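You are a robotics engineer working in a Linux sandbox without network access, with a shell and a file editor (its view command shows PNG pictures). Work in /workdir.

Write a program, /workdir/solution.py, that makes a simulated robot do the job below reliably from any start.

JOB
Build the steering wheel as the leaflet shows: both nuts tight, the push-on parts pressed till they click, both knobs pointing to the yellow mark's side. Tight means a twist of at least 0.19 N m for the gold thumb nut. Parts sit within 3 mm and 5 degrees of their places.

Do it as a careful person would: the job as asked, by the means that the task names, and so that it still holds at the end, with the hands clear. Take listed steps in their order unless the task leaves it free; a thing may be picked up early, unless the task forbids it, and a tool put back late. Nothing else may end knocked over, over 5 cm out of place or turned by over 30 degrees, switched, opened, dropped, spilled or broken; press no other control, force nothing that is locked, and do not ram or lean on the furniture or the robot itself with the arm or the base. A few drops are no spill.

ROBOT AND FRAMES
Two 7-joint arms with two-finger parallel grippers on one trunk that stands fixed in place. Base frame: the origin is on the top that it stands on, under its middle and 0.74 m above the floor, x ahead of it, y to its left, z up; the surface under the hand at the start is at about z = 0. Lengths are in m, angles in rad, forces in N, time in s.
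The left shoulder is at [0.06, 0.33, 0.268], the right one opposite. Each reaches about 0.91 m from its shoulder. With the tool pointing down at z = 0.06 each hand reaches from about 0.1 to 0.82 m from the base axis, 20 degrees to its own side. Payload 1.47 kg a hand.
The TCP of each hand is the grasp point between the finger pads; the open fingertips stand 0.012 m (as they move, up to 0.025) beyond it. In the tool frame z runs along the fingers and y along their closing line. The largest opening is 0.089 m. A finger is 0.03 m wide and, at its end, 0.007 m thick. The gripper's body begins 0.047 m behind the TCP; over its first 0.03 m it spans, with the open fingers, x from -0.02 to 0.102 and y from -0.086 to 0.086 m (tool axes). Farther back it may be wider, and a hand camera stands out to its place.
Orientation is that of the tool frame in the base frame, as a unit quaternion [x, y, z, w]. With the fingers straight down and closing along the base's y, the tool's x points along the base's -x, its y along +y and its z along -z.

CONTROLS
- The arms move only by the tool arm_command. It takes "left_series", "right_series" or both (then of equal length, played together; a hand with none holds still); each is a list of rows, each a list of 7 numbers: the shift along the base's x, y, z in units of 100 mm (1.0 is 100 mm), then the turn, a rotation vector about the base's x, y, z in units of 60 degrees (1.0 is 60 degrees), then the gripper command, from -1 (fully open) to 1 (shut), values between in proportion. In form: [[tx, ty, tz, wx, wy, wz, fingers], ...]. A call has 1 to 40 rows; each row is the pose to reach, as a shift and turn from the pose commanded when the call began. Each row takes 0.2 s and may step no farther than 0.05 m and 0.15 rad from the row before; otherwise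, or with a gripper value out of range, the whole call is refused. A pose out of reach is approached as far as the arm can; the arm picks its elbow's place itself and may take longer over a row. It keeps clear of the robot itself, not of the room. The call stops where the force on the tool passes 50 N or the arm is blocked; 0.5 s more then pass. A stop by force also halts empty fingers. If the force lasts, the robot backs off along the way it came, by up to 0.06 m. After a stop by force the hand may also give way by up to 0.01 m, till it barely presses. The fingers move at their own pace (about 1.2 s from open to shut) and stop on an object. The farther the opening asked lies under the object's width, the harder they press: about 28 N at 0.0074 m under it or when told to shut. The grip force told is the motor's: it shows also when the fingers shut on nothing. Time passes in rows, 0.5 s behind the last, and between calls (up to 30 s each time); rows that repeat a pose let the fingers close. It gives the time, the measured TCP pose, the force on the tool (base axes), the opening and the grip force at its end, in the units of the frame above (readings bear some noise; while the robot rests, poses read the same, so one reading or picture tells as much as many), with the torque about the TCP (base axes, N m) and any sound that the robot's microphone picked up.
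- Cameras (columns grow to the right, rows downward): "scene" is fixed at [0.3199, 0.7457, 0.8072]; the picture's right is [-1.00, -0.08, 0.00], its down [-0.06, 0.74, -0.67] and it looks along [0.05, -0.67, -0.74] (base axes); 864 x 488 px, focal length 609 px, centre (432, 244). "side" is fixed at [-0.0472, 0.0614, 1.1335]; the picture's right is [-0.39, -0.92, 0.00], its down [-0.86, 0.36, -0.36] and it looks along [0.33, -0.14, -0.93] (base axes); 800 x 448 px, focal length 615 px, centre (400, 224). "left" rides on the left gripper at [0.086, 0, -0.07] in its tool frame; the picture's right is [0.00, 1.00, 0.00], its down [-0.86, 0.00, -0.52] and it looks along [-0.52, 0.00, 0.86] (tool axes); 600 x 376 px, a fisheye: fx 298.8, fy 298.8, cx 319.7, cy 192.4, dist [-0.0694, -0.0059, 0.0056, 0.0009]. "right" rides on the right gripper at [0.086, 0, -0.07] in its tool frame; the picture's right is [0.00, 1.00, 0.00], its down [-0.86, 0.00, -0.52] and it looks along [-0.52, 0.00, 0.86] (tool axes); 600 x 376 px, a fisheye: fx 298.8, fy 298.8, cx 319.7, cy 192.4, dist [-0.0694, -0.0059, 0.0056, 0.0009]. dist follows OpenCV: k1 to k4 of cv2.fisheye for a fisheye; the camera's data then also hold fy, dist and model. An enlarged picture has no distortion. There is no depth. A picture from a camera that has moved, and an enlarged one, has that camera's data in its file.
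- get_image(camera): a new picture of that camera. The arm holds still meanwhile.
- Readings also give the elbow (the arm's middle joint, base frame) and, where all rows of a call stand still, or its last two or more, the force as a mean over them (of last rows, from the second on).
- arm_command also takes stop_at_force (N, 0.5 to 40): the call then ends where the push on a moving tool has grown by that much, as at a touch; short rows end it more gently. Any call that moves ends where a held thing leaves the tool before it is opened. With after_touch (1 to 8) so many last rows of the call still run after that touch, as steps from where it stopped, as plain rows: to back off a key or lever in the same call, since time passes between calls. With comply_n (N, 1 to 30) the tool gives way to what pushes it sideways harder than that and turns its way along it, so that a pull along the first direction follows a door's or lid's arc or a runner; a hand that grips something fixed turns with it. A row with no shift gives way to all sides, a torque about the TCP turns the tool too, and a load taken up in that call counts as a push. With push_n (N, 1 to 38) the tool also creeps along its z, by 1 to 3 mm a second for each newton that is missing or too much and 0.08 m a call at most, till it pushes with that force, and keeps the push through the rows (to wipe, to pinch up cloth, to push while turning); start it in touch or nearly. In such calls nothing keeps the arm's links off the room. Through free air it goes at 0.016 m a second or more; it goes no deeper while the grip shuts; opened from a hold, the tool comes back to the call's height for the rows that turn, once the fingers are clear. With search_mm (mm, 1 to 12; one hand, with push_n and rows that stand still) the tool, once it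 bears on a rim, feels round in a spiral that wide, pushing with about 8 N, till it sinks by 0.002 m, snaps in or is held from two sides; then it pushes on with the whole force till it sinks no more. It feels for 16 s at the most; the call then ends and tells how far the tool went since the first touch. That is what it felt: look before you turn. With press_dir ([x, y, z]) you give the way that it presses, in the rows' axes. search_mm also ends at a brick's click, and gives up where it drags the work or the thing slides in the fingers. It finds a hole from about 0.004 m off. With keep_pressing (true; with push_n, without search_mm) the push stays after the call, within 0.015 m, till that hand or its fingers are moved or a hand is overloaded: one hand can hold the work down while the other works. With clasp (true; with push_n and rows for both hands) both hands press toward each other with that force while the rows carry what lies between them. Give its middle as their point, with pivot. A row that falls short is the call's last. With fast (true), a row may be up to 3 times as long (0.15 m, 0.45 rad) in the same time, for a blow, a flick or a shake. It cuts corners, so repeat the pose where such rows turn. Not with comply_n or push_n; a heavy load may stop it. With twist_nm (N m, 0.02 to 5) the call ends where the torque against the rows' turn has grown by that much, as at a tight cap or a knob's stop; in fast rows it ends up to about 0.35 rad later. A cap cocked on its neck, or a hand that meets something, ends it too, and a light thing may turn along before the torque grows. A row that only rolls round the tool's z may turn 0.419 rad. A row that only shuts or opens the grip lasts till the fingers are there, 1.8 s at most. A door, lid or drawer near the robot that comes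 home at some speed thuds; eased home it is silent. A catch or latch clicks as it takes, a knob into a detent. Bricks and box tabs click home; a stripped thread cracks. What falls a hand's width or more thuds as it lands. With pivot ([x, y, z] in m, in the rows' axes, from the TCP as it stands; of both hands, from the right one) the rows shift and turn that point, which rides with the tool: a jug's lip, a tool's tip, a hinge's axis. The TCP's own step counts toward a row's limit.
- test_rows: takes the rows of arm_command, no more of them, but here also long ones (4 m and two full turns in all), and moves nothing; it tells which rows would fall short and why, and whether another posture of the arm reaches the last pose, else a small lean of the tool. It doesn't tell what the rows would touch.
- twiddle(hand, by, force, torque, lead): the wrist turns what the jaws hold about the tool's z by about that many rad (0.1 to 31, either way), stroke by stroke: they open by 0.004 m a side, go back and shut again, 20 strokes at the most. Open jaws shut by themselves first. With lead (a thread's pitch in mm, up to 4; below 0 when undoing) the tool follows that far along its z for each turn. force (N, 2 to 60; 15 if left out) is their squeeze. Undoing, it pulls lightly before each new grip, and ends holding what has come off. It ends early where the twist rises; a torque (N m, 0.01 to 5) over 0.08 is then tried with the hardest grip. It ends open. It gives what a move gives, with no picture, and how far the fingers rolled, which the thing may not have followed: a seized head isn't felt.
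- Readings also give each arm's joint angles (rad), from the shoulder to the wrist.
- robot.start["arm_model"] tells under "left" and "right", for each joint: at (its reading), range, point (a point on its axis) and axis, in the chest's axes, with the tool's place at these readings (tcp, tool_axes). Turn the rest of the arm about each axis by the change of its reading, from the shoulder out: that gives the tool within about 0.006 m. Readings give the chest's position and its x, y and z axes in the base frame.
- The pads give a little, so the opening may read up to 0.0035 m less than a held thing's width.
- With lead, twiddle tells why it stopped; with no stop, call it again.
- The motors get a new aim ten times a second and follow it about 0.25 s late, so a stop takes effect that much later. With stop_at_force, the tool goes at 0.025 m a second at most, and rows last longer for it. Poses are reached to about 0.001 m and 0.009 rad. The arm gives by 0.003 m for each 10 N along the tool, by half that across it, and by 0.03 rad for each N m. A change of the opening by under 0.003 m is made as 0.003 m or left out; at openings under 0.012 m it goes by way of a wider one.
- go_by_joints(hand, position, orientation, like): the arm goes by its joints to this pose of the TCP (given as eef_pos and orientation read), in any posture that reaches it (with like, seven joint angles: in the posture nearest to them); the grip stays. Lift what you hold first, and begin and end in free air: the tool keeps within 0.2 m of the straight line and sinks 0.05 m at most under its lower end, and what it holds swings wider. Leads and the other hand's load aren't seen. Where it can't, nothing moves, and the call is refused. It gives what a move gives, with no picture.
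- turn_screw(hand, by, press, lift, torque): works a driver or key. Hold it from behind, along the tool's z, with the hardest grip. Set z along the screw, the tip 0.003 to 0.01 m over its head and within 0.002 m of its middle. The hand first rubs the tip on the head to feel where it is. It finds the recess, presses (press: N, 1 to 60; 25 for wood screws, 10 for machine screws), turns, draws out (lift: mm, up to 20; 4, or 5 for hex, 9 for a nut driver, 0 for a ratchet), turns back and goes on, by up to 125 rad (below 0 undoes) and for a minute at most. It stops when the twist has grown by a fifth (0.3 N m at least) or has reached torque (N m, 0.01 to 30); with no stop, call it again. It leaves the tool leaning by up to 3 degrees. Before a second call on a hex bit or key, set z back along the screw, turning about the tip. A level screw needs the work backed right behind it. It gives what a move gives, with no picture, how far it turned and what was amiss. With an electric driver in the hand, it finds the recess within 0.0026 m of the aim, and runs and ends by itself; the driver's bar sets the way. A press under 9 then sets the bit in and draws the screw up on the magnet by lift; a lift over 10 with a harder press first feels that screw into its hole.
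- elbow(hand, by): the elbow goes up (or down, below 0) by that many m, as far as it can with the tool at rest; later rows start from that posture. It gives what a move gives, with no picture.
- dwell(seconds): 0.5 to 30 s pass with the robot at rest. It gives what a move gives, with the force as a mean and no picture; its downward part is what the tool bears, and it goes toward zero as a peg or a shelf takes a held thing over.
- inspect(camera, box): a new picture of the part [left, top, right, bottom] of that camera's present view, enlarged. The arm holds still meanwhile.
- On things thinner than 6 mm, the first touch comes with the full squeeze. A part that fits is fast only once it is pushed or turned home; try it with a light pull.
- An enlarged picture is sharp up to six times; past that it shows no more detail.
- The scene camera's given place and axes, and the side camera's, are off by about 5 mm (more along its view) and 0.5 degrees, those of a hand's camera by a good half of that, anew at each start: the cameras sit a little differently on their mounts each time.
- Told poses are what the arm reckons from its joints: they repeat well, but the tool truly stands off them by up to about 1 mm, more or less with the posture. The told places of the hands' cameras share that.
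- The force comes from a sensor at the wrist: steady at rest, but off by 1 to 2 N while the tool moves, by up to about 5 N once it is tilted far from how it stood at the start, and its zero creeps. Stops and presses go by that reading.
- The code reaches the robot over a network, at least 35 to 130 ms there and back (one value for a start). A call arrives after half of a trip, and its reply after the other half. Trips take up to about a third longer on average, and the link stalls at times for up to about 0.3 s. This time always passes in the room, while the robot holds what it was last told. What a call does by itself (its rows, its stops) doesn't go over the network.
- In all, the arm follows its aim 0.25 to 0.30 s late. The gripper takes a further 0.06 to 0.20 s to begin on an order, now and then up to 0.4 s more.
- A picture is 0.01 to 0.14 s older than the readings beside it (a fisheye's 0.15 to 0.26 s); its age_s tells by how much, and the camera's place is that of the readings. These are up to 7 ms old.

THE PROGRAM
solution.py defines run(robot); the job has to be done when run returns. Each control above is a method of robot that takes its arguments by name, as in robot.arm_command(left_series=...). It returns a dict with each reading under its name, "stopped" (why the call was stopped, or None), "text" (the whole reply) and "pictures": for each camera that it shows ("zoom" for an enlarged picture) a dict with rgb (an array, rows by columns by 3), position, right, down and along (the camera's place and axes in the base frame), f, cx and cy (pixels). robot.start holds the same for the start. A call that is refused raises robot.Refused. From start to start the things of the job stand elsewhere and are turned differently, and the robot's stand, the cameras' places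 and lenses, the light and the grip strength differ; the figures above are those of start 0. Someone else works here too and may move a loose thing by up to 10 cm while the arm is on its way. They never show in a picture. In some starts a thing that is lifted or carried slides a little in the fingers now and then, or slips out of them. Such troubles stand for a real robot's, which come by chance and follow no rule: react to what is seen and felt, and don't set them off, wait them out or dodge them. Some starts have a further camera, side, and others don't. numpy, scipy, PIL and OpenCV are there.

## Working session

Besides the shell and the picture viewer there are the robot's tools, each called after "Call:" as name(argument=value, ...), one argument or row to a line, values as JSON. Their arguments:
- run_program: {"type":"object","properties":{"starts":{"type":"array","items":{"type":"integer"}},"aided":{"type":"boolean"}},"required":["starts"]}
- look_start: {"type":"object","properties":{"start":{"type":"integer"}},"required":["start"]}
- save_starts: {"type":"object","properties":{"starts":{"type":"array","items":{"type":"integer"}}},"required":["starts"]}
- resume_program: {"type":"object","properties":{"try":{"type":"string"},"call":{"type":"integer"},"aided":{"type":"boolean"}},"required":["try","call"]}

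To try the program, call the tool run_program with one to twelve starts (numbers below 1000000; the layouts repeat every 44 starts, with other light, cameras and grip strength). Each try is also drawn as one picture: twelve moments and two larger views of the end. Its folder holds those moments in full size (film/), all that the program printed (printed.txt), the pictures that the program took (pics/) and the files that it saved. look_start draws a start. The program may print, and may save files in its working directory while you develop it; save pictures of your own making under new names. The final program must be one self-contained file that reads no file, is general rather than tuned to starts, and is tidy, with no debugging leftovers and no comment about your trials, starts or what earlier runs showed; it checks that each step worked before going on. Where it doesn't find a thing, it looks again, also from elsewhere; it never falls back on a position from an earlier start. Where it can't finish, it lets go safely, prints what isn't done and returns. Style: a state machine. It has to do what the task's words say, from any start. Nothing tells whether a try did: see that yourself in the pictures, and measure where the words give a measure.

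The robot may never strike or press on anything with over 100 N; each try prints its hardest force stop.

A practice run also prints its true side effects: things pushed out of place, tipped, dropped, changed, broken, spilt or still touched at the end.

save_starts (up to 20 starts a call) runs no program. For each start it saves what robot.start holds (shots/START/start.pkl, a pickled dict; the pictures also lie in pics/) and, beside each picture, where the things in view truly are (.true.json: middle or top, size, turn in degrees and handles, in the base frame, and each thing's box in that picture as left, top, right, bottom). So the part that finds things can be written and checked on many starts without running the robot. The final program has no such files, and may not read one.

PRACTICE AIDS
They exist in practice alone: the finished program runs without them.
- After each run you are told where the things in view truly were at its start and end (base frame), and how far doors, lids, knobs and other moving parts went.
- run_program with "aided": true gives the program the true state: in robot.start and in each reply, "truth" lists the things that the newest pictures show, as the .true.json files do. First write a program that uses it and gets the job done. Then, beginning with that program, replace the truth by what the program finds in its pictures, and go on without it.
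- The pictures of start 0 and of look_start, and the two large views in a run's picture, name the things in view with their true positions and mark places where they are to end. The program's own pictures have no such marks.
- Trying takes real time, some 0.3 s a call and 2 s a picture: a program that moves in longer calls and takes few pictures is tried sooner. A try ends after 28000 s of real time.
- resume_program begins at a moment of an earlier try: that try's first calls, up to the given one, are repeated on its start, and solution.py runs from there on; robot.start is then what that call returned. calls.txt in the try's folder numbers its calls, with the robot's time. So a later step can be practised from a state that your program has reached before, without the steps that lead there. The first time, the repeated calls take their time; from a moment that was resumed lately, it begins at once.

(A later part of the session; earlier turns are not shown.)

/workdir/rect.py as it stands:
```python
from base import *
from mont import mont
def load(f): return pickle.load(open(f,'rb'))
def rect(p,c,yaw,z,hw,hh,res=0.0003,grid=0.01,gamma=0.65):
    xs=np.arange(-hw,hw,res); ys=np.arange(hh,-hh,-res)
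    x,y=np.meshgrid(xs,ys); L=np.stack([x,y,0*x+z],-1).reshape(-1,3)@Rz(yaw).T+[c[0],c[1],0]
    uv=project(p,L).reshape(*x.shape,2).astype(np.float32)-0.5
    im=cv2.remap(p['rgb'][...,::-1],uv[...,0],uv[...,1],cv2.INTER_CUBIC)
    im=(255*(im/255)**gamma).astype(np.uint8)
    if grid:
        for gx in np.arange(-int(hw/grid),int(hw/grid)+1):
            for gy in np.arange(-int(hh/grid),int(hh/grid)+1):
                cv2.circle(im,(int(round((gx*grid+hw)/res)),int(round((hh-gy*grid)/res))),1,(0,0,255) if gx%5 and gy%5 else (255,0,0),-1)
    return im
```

View /workdir/v/b.png

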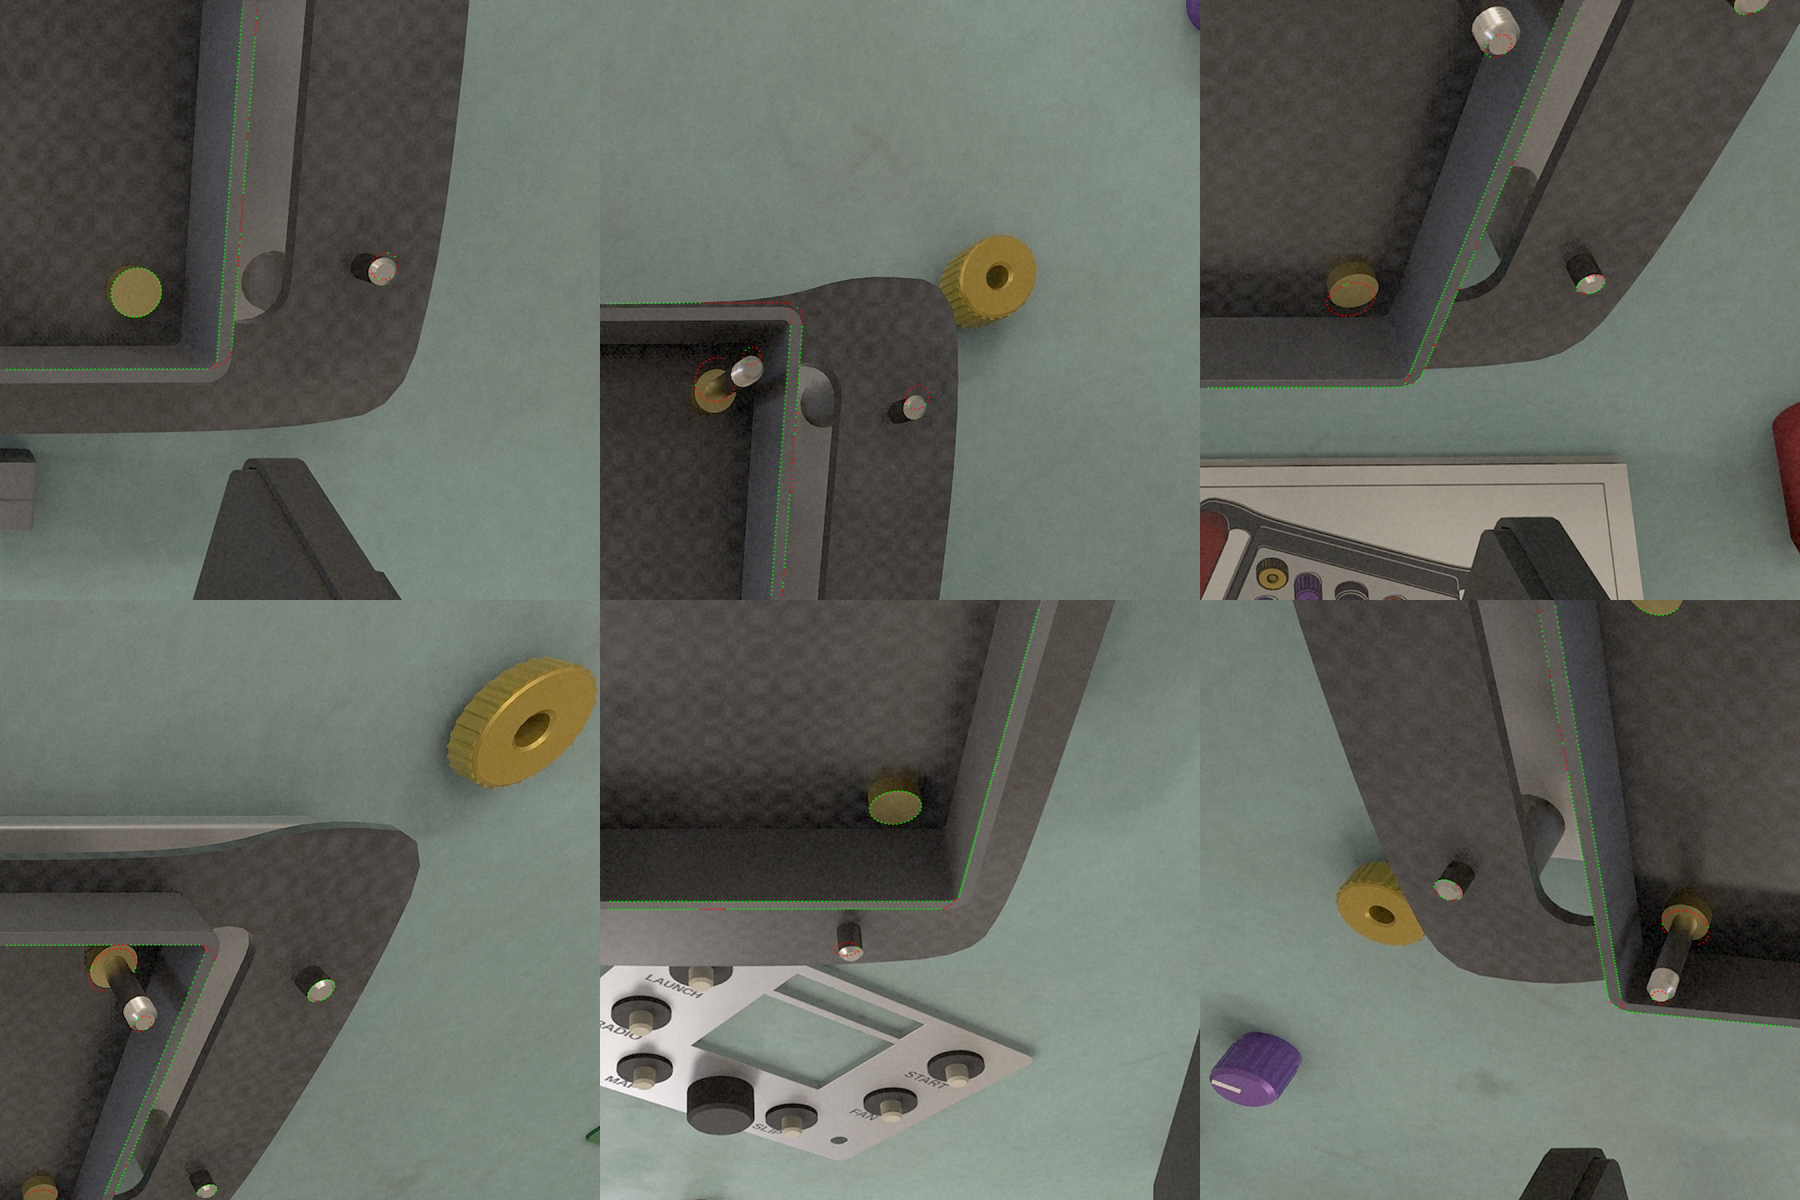

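```bash
cd /workdir && ls && cat base.py && cat mk.sh && cat ba.py
```

```text
ba.py
base.py
delta_l.pkl
delta_r.pkl
leaf.py
lib0.py
m_face.py
m_small.py
m_wheel.py
mk.sh
mont.py
pics
rect.py
runs
shots
solution.py
start0
v
wheel_fit.pkl
import numpy as np, cv2, time, pickle
from scipy.spatial.transform import Rotation as Rot
np.set_printoptions(suppress=True,linewidth=200)
DOWN=np.diag([-1.,1,-1])
def Rz(a): return Rot.from_rotvec([0,0,a]).as_matrix()
def down(yaw=0,pitch=0): return Rz(yaw)@Rot.from_rotvec([0,pitch,0]).as_matrix()@DOWN
def project(p,X):
    X=np.atleast_2d(np.array(X,float))-p['position']
    c=np.stack([X@p['right'],X@p['down'],X@p['along']],1)
    if p.get('model')=='fisheye':
        r=np.hypot(c[:,0],c[:,1]); th=np.arctan2(r,c[:,2]); k=p['dist']
        d=th*(1+k[0]*th**2+k[1]*th**4+k[2]*th**6+k[3]*th**8)/np.maximum(r,1e-9)
        return np.stack([p['cx']+p['f']*d*c[:,0],p['cy']+p['fy']*d*c[:,1]],1)
    return np.stack([p['cx']+p['f']*c[:,0]/c[:,2],p['cy']+p['f']*c[:,1]/c[:,2]],1)
CAMR=np.array([[0,1,0],[-0.855,0,-0.5185],[-0.5185,0,0.855]]); CAMP=np.array([0.086,0,-0.07])
class B:
    def __init__(s,robot):
        s.r=robot; s.last=robot.start; s.g={h:1-2*robot.start[h+'_finger_gap']/0.0888 for h in('left','right')}
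        for h in s.g:
            s.g[h]=float(np.clip(s.g[h],-1,1))
            if robot.start[h+'_gripper_force']>3: s.g[h]=1
        s.cmd={h:(s.pos(h),s.R(h)) for h in s.g}
        s.log=open('log.txt','w')
    def p(s,*a): print(*a,file=s.log,flush=True)
    def pos(s,h): return np.array(s.last[h+'_eef_pos'])
    def R(s,h): return Rot.from_quat(s.last[h+'_orientation']).as_matrix()
    def sync(s,h): s.cmd[h]=(s.pos(h),s.R(h))
    def say(s,h,tag=''):
        l=s.last
        s.p(tag,'t=%.1f'%l['clock'],h[0],l[h+'_eef_pos'],np.round(Rot.from_matrix(s.R(h)@DOWN.T).as_rotvec(degrees=True),1),'e',np.round((s.pos(h)-s.cmd[h][0])*1e3,1),'F',l[h+'_force'],'M',l[h+'_moment'],'gap',l[h+'_finger_gap'],l[h+'_gripper_force'],l['stopped'] or '',*[x for x in l['text'].split('\n') if not x.startswith(('left_','right_','clock','chest','left joints','right joints'))])
    def move(s,h,p=None,R=None,g=None,step=0.045,hold=0,quiet=False,tag='move',n=None,**kw):
        p0,R0=s.cmd[h]
        p=p0 if p is None else np.array(p,float); R=R0 if R is None else R
        if g is not None: s.g[h]=g
        w=Rot.from_matrix(R@R0.T).as_rotvec(); d=p-p0
        n=n or int(max(1,np.ceil(np.linalg.norm(d)/step),np.ceil(np.linalg.norm(w)/0.14)))
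        rows=[[*(d*10*k/n),*(w/(np.pi/3)*k/n),s.g[h]] for k in range(1,n+1)]
        rows+=[rows[-1]]*hold
        s.last=s.r.arm_command(**{h+'_series':[[float(x) for x in r] for r in rows]},**kw)
        s.cmd[h]=(p,R)
        if not quiet or s.last['stopped']: s.say(h,tag)
        if s.last['stopped'] or np.linalg.norm(s.pos(h)-p)>0.008 or 'push_n' in kw: s.sync(h)
        return s.last
    def rel(s,h,d,**kw): return s.move(h,s.cmd[h][0]+np.array(d),**kw)
    def grip(s,h,gap,**kw):
        return s.move(h,g=float(np.clip(1-2*gap/0.0888,-1,1)),tag='grip',**kw)
    def save(s,name,p,h=None):
        p=dict(p); p['state']={k:v for k,v in s.last.items() if k not in('pictures','text')}; p['hand']=h
        cv2.imwrite(name+'.png',p['rgb'][...,::-1]); pickle.dump(p,open(name+'.pkl','wb'))
    def pic(s,c,name):
        r=s.r.get_image(camera=c); p=r['pictures'][c]; s.save(name,p,c); return p
    def zoom(s,c,box,name):
        r=s.r.inspect(camera=c,box=[int(b) for b in box]); p=r['pictures']['zoom']; s.save(name,p,c); return p
    def cam(s,h):
        if h in('scene','side'): return s.r.start['pictures'][h]
        R=s.R(h); A=CAMR@R.T
        return dict(position=s.pos(h)+R@CAMP,right=A[0],down=A[1],along=A[2],f=298.8,fy=298.8,cx=319.7,cy=192.4,dist=[-0.0694,-0.0059,0.0056,0.0009],model='fisheye')
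    def zat(s,h,X,half,name):
        u,v=project(s.cam(h),X)[0]; W,H=(600,376) if h in s.g else s.cam(h)['rgb'].shape[1::-1]
        u=np.clip(u,half,W-half); v=np.clip(v,half,H-half)
        return s.zoom(h,[u-half,v-half,u+half,v+half],name)
    def aim(s,h,X,dist,yaw,pitch,**kw):
        R=down(yaw,pitch); a=np.array([-0.35,0,0.937])
        return s.move(h,np.array(X)-R@a*dist-R@CAMP,R,hold=2,**kw)
    def truth(s,name=''):
        for t in s.last['truth']:
            if name in t['name']: s.p('   truth',t['name'],t['centre'],t['yaw'],t['tilt'],t['foot_top_z'])
#!/bin/bash
cat /workdir/base.py - > /workdir/solution.py
from rect import *
from scipy.optimize import least_squares
from scipy.ndimage import gaussian_filter1d
def T(R=np.eye(3),p=(0,0,0)):
    M=np.eye(4); M[:3,:3]=R; M[:3,3]=p; return M
def ap(M,P): return P@M[:3,:3].T+M[:3,3]
def tw(x): return T(Rot.from_rotvec(x[3:]).as_matrix(),x[:3])
def lathe(x,y,prof,n=32):
    a=np.arange(n)*2*np.pi/n
    return np.vstack([np.c_[x+r*np.cos(a),y+r*np.sin(a),np.full(n,z)] for r,z in prof])*1e-3
def cyl(x,y,r,z0,z1,c=0): return lathe(x,y,[(r,z0),(r,z1-c),(r-c,z1)] if c else [(r,z0),(r,z1)])
def box(x,y,a,b,z0,z1,r=0):
    t=np.linspace(0,np.pi/2,5 if r else 1); q=np.c_[a/2-r+r*np.cos(t),b/2-r+r*np.sin(t)]
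    q=np.vstack([q*s for s in((1,1),(-1,1),(-1,-1),(1,-1))])+[x,y]
    return np.vstack([np.c_[q,np.full(len(q),z)] for z in(z0,z1)])*1e-3
def camT(p):
    u,_,v=np.linalg.svd(np.c_[p['right'],p['down'],p['along']]); return T(u@v,p['position'])
OFF=0.5
def proj(p,C,X):
    c=(X-C[:3,3])@C[:3,:3]; return c[:,:2]/c[:,2:]*p['f']+[p['cx']-OFF,p['cy']-OFF]
def feat(p,k):
    F=p.setdefault('F',{})
    if k not in F:
        im=cv2.GaussianBlur(p['rgb'].astype(np.float32),(0,0),0.8)/p.get('wb',np.array([1.08,1,0.92],np.float32)); l=im.mean(2)
        w=dict(grey=(1,-1,0),green=(-.5,1,-.5),ungreen=(.5,-1,.5),gold=(.7,.3,-1),red=(1,-.7,-.3)).get(k)
        F[k]=l/l.mean() if k in('bright','any') else -l/l.mean() if k=='dark' else (im@np.array(w,np.float32))/(l+20)*2
    return F[k]
def samples(p,C,solids,step=4):
    hs=[]
    for V,k in solids:
        uv=proj(p,C,V); idx=cv2.convexHull(uv.astype(np.float32),returnPoints=False)[:,0]; hs.append((uv,idx))
    out=[]
    for i,((V,k),(uv,idx)) in enumerate(zip(solids,hs)):
        if k is None: continue
        a,b=idx,np.roll(idx,-1); d=uv[b]-uv[a]; L=np.linalg.norm(d,axis=1); cum=np.r_[0,np.cumsum(L)]
        s=np.arange(step/2,cum[-1],step); e=np.searchsorted(cum,s)-1; t=(s-cum[e])/L[e]
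        n=np.c_[d[e,1],-d[e,0]]/L[e,None]; q=proj(p,C,V[a[e]]+t[:,None]*(V[b[e]]-V[a[e]]))
        ok=(q>6).all(1)&(q<np.array(p['rgb'].shape[1::-1])-6).all(1)
        for j in range(i+1,len(solids)):
            u2,i2=hs[j]; A=u2[i2]; D=np.roll(A,-1,0)-A; N=np.c_[D[:,1],-D[:,0]]/np.linalg.norm(D,axis=1)[:,None]
            ok&=(q@N.T-(A*N).sum(1)).max(1)>2.5
        out.append((i,a[e][ok],b[e][ok],t[ok],q[ok],n[ok]))
    return out
def search(p,k,q,n,reach):
    s=np.arange(-reach-4,reach+4.1,0.5); t=np.c_[-n[:,1],n[:,0]]; F=feat(p,k)
    if 'im' not in p: p['im']=cv2.GaussianBlur(p['rgb'].astype(np.float32),(0,0),0.8)
    pr=0; col=0
    for o in(-1.5,0,1.5):
        m=(q[:,None]+o*t[:,None]+s[None,:,None]*n[:,None]).astype(np.float32)
        pr=pr+cv2.remap(F,m[...,0],m[...,1],cv2.INTER_CUBIC,borderMode=cv2.BORDER_REPLICATE)/3
        col=col+cv2.remap(p['im'],m[...,0],m[...,1],cv2.INTER_CUBIC,borderMode=cv2.BORDER_REPLICATE)/3
    g=pr[:,:-4]-pr[:,4:]; s=s[2:-2]; G=np.linalg.norm(col[:,:-4]-col[:,4:],axis=2)
    if k=='any': g=abs(g)
    j=(g[:,1:-1]*np.exp(-0.5*(s[1:-1]/reach)**2)*(abs(s[1:-1])<=reach)*((g[:,1:-1]>=g[:,2:])&(g[:,1:-1]>=g[:,:-2]))).argmax(1)+1; r=np.arange(len(q))
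    st=g[r,j]; j=np.clip(j,4,len(s)-5)
    j2=j+np.stack([G[r,j+o] for o in range(-3,4)],1).argmax(1)-3
    a,b,c=G[r,j2-1],G[r,j2],G[r,j2+1]; ok=(b>=a)&(b>=c)
    return np.where(ok,s[j2]+0.5*np.clip(0.5*(a-c)/np.minimum(a-2*b+c,-1e-9),-1,1),s[j]),st*np.where(ok,1,0.5)
def draw(p,C,solids,name=None):
    im=cv2.resize((255*(p['rgb'][...,::-1]/255)**.65).astype(np.uint8),None,fx=1.5,fy=1.5,interpolation=cv2.INTER_CUBIC)
    for i,a,b,t,q,n in samples(p,C,solids):
        if not len(q): continue
        o,st=search(p,solids[i][1],q,n,3)
        for x,oo,ss in zip(q,o,st): cv2.circle(im,tuple(int(v) for v in ((x+.5)*1.5-.5)*16),8,(0,255,0) if abs(oo)<0.7 and ss>0.04 else (0,0,255),-1,cv2.LINE_AA,4)
    return im
def bundle(pics,model,par,fixed,pose,yawsig=50,reaches=(14,8,5,3,2,2),delta=None,viewsig=(0.0004,0.001),posefree=(0,1,2,3,4,5),zsig=0.0003):
    names=[k for k in par if k not in fixed]; nv=len(pics); C0=[camT(p) for p in pics]
    x=np.r_[[par[k] for k in names],np.zeros(6),np.zeros(6) if delta is None else delta*1e3,np.zeros(6*nv)]; m=len(names); x0=x.copy()
    def un(x):
        P=dict(par); P.update(zip(names,x[:m])); M=pose@tw(x[m:m+6]*1e-3); D=tw(x[m+6:m+12]*1e-3)
        return P,M,[np.linalg.inv(M)@C0[v]@D@tw(x[m+12+6*v:m+18+6*v]*1e-3) for v in range(nv)]
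    for it,reach in enumerate(reaches):
        P,M,Cs=un(x); S=model(P); obs=[]; off=np.r_[0,np.cumsum([len(s[0]) for s in S])]
        for p,C in zip(pics,Cs):
            o=[]
            for i,a,b,t,q,n in samples(p,C,S):
                if not len(q): continue
                d,st=search(p,S[i][1],q,n,reach); ok=st>0.04
                o.append(np.c_[a+off[i],b+off[i],t,q+d[:,None]*n,n,np.minimum(st/0.15,1)][ok])
            obs.append(np.vstack(o))
        def res(x):
            P,M,Cs=un(x); V=np.vstack([s[0] for s in model(P)]); r=[]
            for p,C,o in zip(pics,Cs,obs):
                X=V[o[:,0].astype(int)]*(1-o[:,2:3])+V[o[:,1].astype(int)]*o[:,2:3]
                e=((proj(p,C,X)-o[:,3:5])*o[:,5:7]).sum(1); sc=reach/5
                r.append(np.sign(e)*np.sqrt(np.log1p((e/sc)**2))*sc*o[:,7])
            sig=np.r_[np.full(m,0.05 if it==0 else 0.5 if it==1 else 1.5),20,20,zsig*1e3,.1,.1,yawsig,[5]*3+[8]*3 if delta is None else [.01]*6,([viewsig[0]*1e3]*3+[viewsig[1]*1e3]*3)*nv]
            return np.r_[np.concatenate(r),(x-x0)/sig]
        sol=least_squares(res,x,max_nfev=12); x=sol.x
    P,M,Cs=un(x); sd=np.sqrt(np.diag(np.linalg.inv(sol.jac.T@sol.jac)))
    print('rms',np.sqrt(np.mean(sol.fun**2)),len(sol.fun))
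    print(', '.join(f'{k}={P[k]:.2f}({s:.2f})' for k,s in zip(names,sd)))
    print('pose',np.round(M[:3,3]*1e3,2),np.round(Rot.from_matrix(M[:3,:3]).as_rotvec(degrees=True),2),'delta',np.round(x[m+6:m+12],2))
    print('view rms',np.round(x[m+12:].reshape(-1,6).std(0),2))
    return P,M,Cs,x[m+6:m+12]*1e-3
```

View /workdir/start0/pics/000_scene.png

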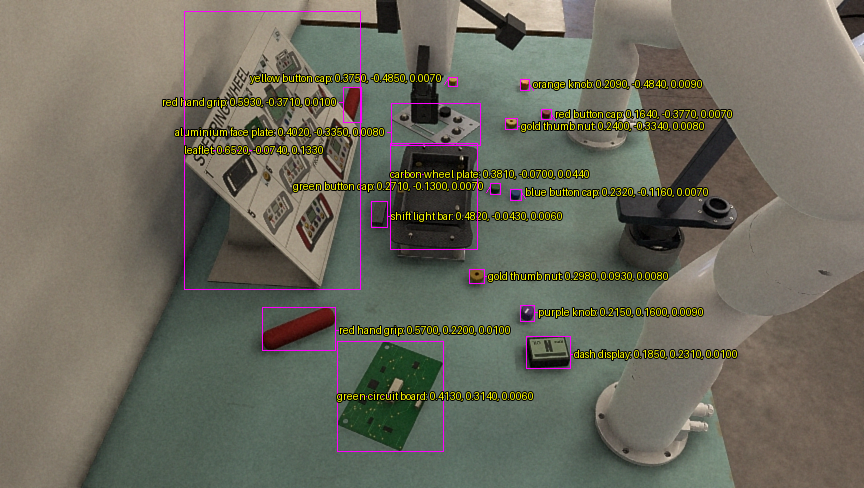

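```bash
cd /workdir && ls v runs runs/007_start0 runs/008_start0 | head -150; cat m_wheel.py m_small.py rect.py lib0.py mont.py; python3 -c "
import json;print(open('shots/0/pics/000_scene.true.json').read()[:3000])" 2>/dev/null || ls shots/0 shots/0/pics
```

```text
runs:
003_start0
004_start0
005_start0
006_start0
007_start0
008_start0

runs/007_start0:
board0.pkl
board0.png
board1.pkl
board1.png
board2.pkl
board2.png
board3.pkl
board3.png
board4.pkl
board4.png
board5.pkl
board5.png
calls.txt
face0.pkl
face0.png
face1.pkl
face1.png
face2.pkl
face2.png
face3.pkl
face3.png
face4.pkl
face4.png
face5.pkl
face5.png
film
film.png
log.txt
pics
printed.txt
q.pkl
solution.py
wheel0.pkl
wheel0.png
wheel1.pkl
wheel1.png
wheel2.pkl
wheel2.png
wheel3.pkl
wheel3.png
wheel4.pkl
wheel4.png
wheel5.pkl
wheel5.png
wheel6.pkl
wheel6.png
wheel7.pkl
wheel7.png

runs/008_start0:
calls.txt
cap0.pkl
cap0.png
cap1.pkl
cap1.png
cap2.pkl
cap2.png
disp0.pkl
disp0.png
disp1.pkl
disp1.png
disp2.pkl
disp2.png
film
film.png
fing0.pkl
fing0.png
fing10.pkl
fing10.png
fing20.pkl
fing20.png
fing30.pkl
fing30.png
fing40.pkl
fing40.png
fing55.pkl
fing55.png
fing70.pkl
fing70.png
fing88.pkl
fing88.png
grip0.pkl
grip0.png
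grip1.pkl
grip1.png
grip2.pkl
grip2.png
knob0.pkl
knob0.png
knob1.pkl
knob1.png
knob2.pkl
knob2.png
log.txt
nut0.pkl
nut0.png
nut1.pkl
nut1.png
nut2.pkl
nut2.png
pics
printed.txt
solution.py
wc00.pkl
wc00.png
wc01.pkl
wc01.png
wc02.pkl
wc02.png
wc03.pkl
wc03.png
wc10.pkl
wc10.png
wc11.pkl
wc11.png
wc12.pkl
wc12.png
wc13.pkl
wc13.png
wc20.pkl
wc20.png
wc21.pkl
wc21.png
wc22.pkl
wc22.png
wc23.pkl
wc23.png
wc30.pkl
wc30.png
wc31.pkl
wc31.png
wc32.pkl
wc32.png
wc33.pkl
wc33.png

v:
a.png
b.png
c.png
l0.png
from ba import *
d='runs/007_start0/'
OUT=[(0,75),(60,74.5),(100,72),(120,68),(127,62),(130,50),(132,25),(133,0),(132.5,-25),(131,-45),(128,-58),(122,-65),(112,-66.5),(100,-65)]
def wheel(P):
    g=type('o',(),P)
    o=np.array([(s*P[f'ox{k}'],P[f'oy{k}'],z) for k in range(len(OUT)) for s in(1,-1) for z in(g.z0,g.z1)])*1e-3
    S=[(o,'grey'),(box(0,g.my,g.ml,g.mw,g.mz,g.mz),'gold')]
    S+=[(cyl(s*g.hx,y,g.hr,g.z1,g.hz),'gold') for s in(1,-1) for y in(g.hy,-g.hy2)]
    S+=[(cyl(s*g.px,y,g.pr,g.z1,g.pz-1),None) for s in(1,-1) for y in(g.py1,g.py2)]
    S+=[(cyl(s*g.px,y,g.pr,g.pz,g.pz),'bright') for s in(1,-1) for y in(g.py1,g.py2)]
    S+=[(box(s*(g.rl/2-1.5),0,3,g.rw,g.z1,g.rz),None) for s in(1,-1)]+[(box(0,s*(g.rw/2-1.5),g.rl,3,g.z1,g.rz),None) for s in(1,-1)]
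    S+=[(cyl(s*g.hx,-g.hy2,3,g.hz,g.sz-1),None) for s in(1,-1)]
    S+=[(cyl(s*g.hx,-g.hy2,g.sr,g.sz,g.sz),'any') for s in(1,-1)]
    return S
par=dict(z0=39,z1=43,mz=43,my=66,ml=20,mw=12,hx=66,hy=40,hy2=40,hr=5.5,hz=47,px=116,py1=35,py2=-35,pr=3,pz=52,rl=160,rw=110,rz=65,sz=75,sr=2.5)
for k,(x,y) in enumerate(OUT): par[f'ox{k}']=x; par[f'oy{k}']=y-1
pics=[load(d+f'wheel{i}.pkl') for i in range(8)]
P,M,Cs,dl=bundle(pics,wheel,par,['hx','hy2','ox0','rl','rw','rz'],T(Rz(np.radians(-90)),[0.38,-0.07,0]),reaches=(14,10,8,5,3,2,2),zsig=0.00001)
mont('v/a.png',[draw(pics[i],Cs[i],wheel(P)) for i in(0,1,2,3)],2)
pickle.dump((P,M,Cs,dl),open('wheel_fit.pkl','wb'))
from ba import *
d='runs/008_start0/'
dr=pickle.load(open('delta_r.pkl','rb')); dl=pickle.load(open('delta_l.pkl','rb'))
O=lambda P:type('o',(),P)
out=[]
def go(n,model,par,fixed,pose,delta,**kw):
    print('==',n); pics=[load(d+f'{n}{i}.pkl') for i in range(3)]
    P,M,Cs,_=bundle(pics,model,par,fixed,pose,delta=delta,reaches=(30,20,12,8,5,3,2),viewsig=(0.0002,0.0005),**kw)
    out.extend(draw(pics[i],Cs[i],model(P))[150:750,150:750] for i in(1,2))
def cap(P): g=O(P); return [(lathe(0,0,[(g.r,0),(g.r,g.h1),(g.r2,g.h)],48),'gold')]
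go('cap',cap,dict(r=9.5,h1=11.8,r2=8.3,h=13),[],T(p=[0.375,-0.485,0]),dr,yawsig=.1)
def nut(P): g=O(P); return [(cyl(0,0,g.r0,0,g.h0),'gold'),(lathe(0,0,[(g.r,g.h0),(g.r,g.h1),(g.r2,g.h)],48),'gold'),(cyl(0,0,g.rh,g.h-.8,g.h-.8),'dark')]
go('nut',nut,dict(r0=7,h0=5,r=11.2,h1=14,r2=10.3,h=15,rh=3.1),[],T(p=[0.24,-0.334,0]),dr,yawsig=.1)
def knob(P): g=O(P); return [(lathe(0,0,[(g.r0,0),(g.r,g.h1),(g.r2,g.h)],48),'red'),(box(0,g.y,g.w,g.l,g.h,g.h),'bright')]
go('knob',knob,dict(r0=10,r=10,h1=16.5,r2=8.3,h=18,y=4.5,w=2,l=8),[],T(Rz(np.radians(-69)),[0.209,-0.484,0]),dr)
def disp(P): g=O(P); return [(box(0,0,g.L,g.W,0,g.h1,1),'dark'),(box(0,g.sy,g.sl,g.sw,g.h,g.h),'bright'),(box(0,g.by,g.bl,g.bw,g.h,g.h),'dark')]
go('disp',disp,dict(L=58,W=42,h1=19.5,h=20,sy=0,sl=52,sw=35,by=11.5,bl=46,bw=6),[],T(Rz(np.radians(9)),[0.185,0.231,0]),dl)
def grip(P):
    g=O(P); a=np.linspace(0,np.pi/2,7); V=[]
    for k,z in enumerate(ZS):
        r=P[f'r{k}']; q=np.c_[r*np.cos(a),g.c+P[f'e{k}']*np.sin(a)]
        V+=[np.c_[q*s,np.full(7,z)] for s in((1,1),(-1,1),(1,-1),(-1,-1))]
    return [(np.vstack(V)*1e-3,'red')]
ZS=(0,6,12,17,20); par=dict(c=45)
for k,(r,e) in enumerate([(12,11),(14.5,13),(13.5,12),(10,9),(4,4)]): par[f'r{k}']=r; par[f'e{k}']=e
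go('grip',grip,par,[],T(Rz(np.radians(123)),[0.57,0.22,0]),dl)
mont('v/a.png',out,4,450)
print('== wheel')
def wheel(P):
    g=O(P)
    S=[(box(0,g.my,g.ml,g.mw,46.2,46.2),'gold')]
    S+=[(cyl(s*g.hx,y,g.hr,g.hz,g.hz),'bright') for s in(1,-1) for y in(g.hy,-g.hy2)]
    S+=[(cyl(s*g.px,y,g.pr,g.pz,g.pz),'bright') for s in(1,-1) for y in(g.py1,g.py2)]
    S+=[(box(0,0,g.il,g.iw,g.rz,g.rz,1),'any'),(box(0,0,g.rl,g.rw,g.rz,g.rz,3.5),'any')]
    S[-2]=(S[-2][0],'dark'); S=[S[-1],S[-2]]+S[:-2]
    S+=[(cyl(s*g.hx,-g.hy2,3,g.hz,74),None) for s in(1,-1)]
    S+=[(cyl(s*g.hx,-g.hy2,g.sr,g.sz,g.sz),'any') for s in(1,-1)]
    return S
par=dict(my=65,ml=20,mw=12,hx=66,hy=40,hy2=40,hr=5.5,hz=50,px=117,py1=35,py2=-35,pr=2.6,pz=53.5,rl=160,rw=110,il=154,iw=104,rz=66,sz=74.5,sr=2.5)
pics=[load(d+f'wc{i}{k}.pkl') for i in range(4) for k in range(4)]
P,M,Cs,dl=bundle(pics,wheel,par,['hx','hy2','hz'],T(Rz(np.radians(-90)),[0.38,-0.07,0]),reaches=(18,12,8,5,3,2),zsig=0.001)
mont('v/b.png',[draw(pics[i],Cs[i],wheel(P)) for i in(0,2,4,6,9,14)],3,600)
from base import *
from mont import mont
def load(f): return pickle.load(open(f,'rb'))
def rect(p,c,yaw,z,hw,hh,res=0.0003,grid=0.01,gamma=0.65):
    xs=np.arange(-hw,hw,res); ys=np.arange(hh,-hh,-res)
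    x,y=np.meshgrid(xs,ys); L=np.stack([x,y,0*x+z],-1).reshape(-1,3)@Rz(yaw).T+[c[0],c[1],0]
    uv=project(p,L).reshape(*x.shape,2).astype(np.float32)-0.5
    im=cv2.remap(p['rgb'][...,::-1],uv[...,0],uv[...,1],cv2.INTER_CUBIC)
    im=(255*(im/255)**gamma).astype(np.uint8)
    if grid:
        for gx in np.arange(-int(hw/grid),int(hw/grid)+1):
            for gy in np.arange(-int(hh/grid),int(hh/grid)+1):
                cv2.circle(im,(int(round((gx*grid+hw)/res)),int(round((hh-gy*grid)/res))),1,(0,0,255) if gx%5 and gy%5 else (255,0,0),-1)
    return im
import json,glob,pickle,numpy as np
def truth(s):
    d={}
    for f in glob.glob(f'/workdir/shots/{s}/pics/*.true.json'):
        cnt={}
        for t in json.load(open(f))['things']:
            key=(t['name'],tuple(t['centre']))
            d[key]=t
    return list(d.values())
import sys,cv2,numpy as np
def mont(out,files,cols,size=None,rot=False):
    ims=[cv2.imread(f) if isinstance(f,str) else f for f in files]
    if rot: ims=[i[::-1,::-1] for i in ims]
    if size: ims=[cv2.resize(i,(size,int(i.shape[0]*size/i.shape[1])),interpolation=cv2.INTER_AREA) for i in ims]
    H=max(i.shape[0] for i in ims);W=max(i.shape[1] for i in ims)
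    rows=-(-len(ims)//cols); o=np.zeros((rows*H,cols*W,3),np.uint8)
    for k,i in enumerate(ims): o[k//cols*H:k//cols*H+i.shape[0],k%cols*W:k%cols*W+i.shape[1]]=i
    cv2.imwrite(out,o)
if __name__=='__main__':
    a=sys.argv; mont(a[1],a[4:],int(a[2]),int(a[3]) or None)
{"time_s": 0.0, "things": [{"name": "green circuit board", "centre": [0.413, 0.314, 0.006], "size": [0.15, 0.1, 0.012], "yaw": 72.0, "tilt": 0, "foot_top_z": [0.0, 0.012], "box": [337, 341, 443, 451]}, {"name": "aluminium face plate", "centre": [0.402, -0.335, 0.008], "size": [0.162, 0.112, 0.016], "yaw": -35.0, "tilt": 0, "foot_top_z": [0.0, 0.016], "box": [391, 103, 480, 145]}, {"name": "dash display", "centre": [0.185, 0.231, 0.01], "size": [0.058, 0.042, 0.02], "yaw": 9.0, "tilt": 0, "foot_top_z": [0.0, 0.02], "box": [526, 336, 570, 368]}, {"name": "shift light bar", "centre": [0.482, -0.043, 0.006], "size": [0.056, 0.011, 0.02], "yaw": 89.0, "tilt": 90, "foot_top_z": [0.0, 0.011], "box": [371, 201, 387, 227]}, {"name": "gold thumb nut", "centre": [0.298, 0.093, 0.008], "size": [0.023, 0.022, 0.015], "yaw": 76.0, "tilt": 0, "foot_top_z": [0.0, 0.015], "box": [469, 269, 484, 283]}, {"name": "gold thumb nut", "centre": [0.24, -0.334, 0.008], "size": [0.023, 0.022, 0.015], "yaw": 11.0, "tilt": 0, "foot_top_z": [0.0, 0.015], "box": [505, 118, 517, 129]}, {"name": "orange knob", "centre": [0.209, -0.484, 0.009], "size": [0.02, 0.02, 0.018], "yaw": -69.0, "tilt": 0, "foot_top_z": [0.0, 0.018], "box": [520, 79, 529, 90]}, {"name": "purple knob", "centre": [0.215, 0.16, 0.009], "size": [0.02, 0.02, 0.018], "yaw": -30.0, "tilt": 0, "foot_top_z": [0.0, 0.018], "box": [520, 305, 534, 321]}, {"name": "red button cap", "centre": [0.164, -0.377, 0.007], "size": [0.019, 0.019, 0.013], "yaw": 44.0, "tilt": 0, "foot_top_z":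 [0.0, 0.013], "box": [541, 109, 551, 119]}, {"name": "yellow button cap", "centre": [0.375, -0.485, 0.007], "size": [0.019, 0.019, 0.013], "yaw": 113.0, "tilt": 0, "foot_top_z": [0.0, 0.013], "box": [448, 77, 457, 86]}, {"name": "green button cap", "centre": [0.271, -0.13, 0.007], "size": [0.019, 0.019, 0.013], "yaw": 101.0, "tilt": 0, "foot_top_z": [0.0, 0.013], "box": [490, 183, 500, 194]}, {"name": "blue button cap", "centre": [0.232, -0.116, 0.007], "size": [0.019, 0.019, 0.013], "yaw": -101.0, "tilt": 0, "foot_top_z": [0.0, 0.013], "box": [510, 189, 521, 200]}, {"name": "red hand grip", "centre": [0.57, 0.22, 0.01], "size": [0.029, 0.116, 0.02], "yaw": 123.0, "tilt": 0, "foot_top_z": [0.0, 0.02], "box": [262, 307, 335, 350]}, {"name": "red hand grip", "centre": [0.593, -0.371, 0.01], "size": [0.029, 0.116, 0.02], "yaw": 0.0, "tilt": 0, "foot_top_z": [0.0, 0.02], "box": [343, 87, 361, 122]}, {"name": "carbon wheel plate", "centre": [0.381, -0.07, 0.044], "size": [0.266, 0.139, 0.063], "yaw": -90.0, "tilt": 0, "foot_top_z": [0.012, 0.075], "box": [390, 143, 477, 249]}, {"name": "leaflet", "centre": [0.652, -0.074, 0.133], "size": [0.42, 0.193, 0.265], "yaw": -89.0, "tilt": 0, "foot_top_z": [0.0, 0.265], "box": [184, 11, 360, 289]}]}
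```

```bash
cd /workdir && python3 mont.py v/a.png 2 0 runs/007_start0/wheel0.png runs/007_start0/wheel2.png runs/007_start0/face0.png runs/007_start0/board0.png; python3 mont.py v/b.png 4 400 runs/008_start0/wc{00,01,02,03}.png runs/008_start0/{nut1,knob1,disp1,grip1}.png; ls runs/00[3-6]*/ | head -80
```

```text
runs/003_start0/:
a0.pkl
a0.png
a1.pkl
a1.png
calls.txt
film
film.png
pics
printed.txt
solution.py

runs/004_start0/:
a0.pkl
a0.png
calls.txt
film
film.png
l00.pkl
l00.png
l01.pkl
l01.png
l02.pkl
l02.png
l03.pkl
l03.png
l10.pkl
l10.png
l11.pkl
l11.png
l12.pkl
l12.png
l13.pkl
l13.png
l20.pkl
l20.png
l21.pkl
l21.png
l22.pkl
l22.png
l23.pkl
l23.png
pics
printed.txt
solution.py

runs/005_start0/:
board_f.pkl
board_f.png
board_z.pkl
board_z.png
calls.txt
disp_f.pkl
disp_f.png
disp_z.pkl
disp_z.png
face_d0.pkl
face_d0.png
face_d1.pkl
face_d1.png
face_d2.pkl
face_d2.png
face_d3.pkl
face_d3.png
face_f.pkl
face_f.png
face_z.pkl
face_z.png
film
film.png
grip_f.pkl
grip_f.png
grip_z.pkl
grip_z.png
nut_f.pkl
nut_f.png
nut_z.pkl
nut_z.png
ocap_f.pkl
ocap_f.png
```

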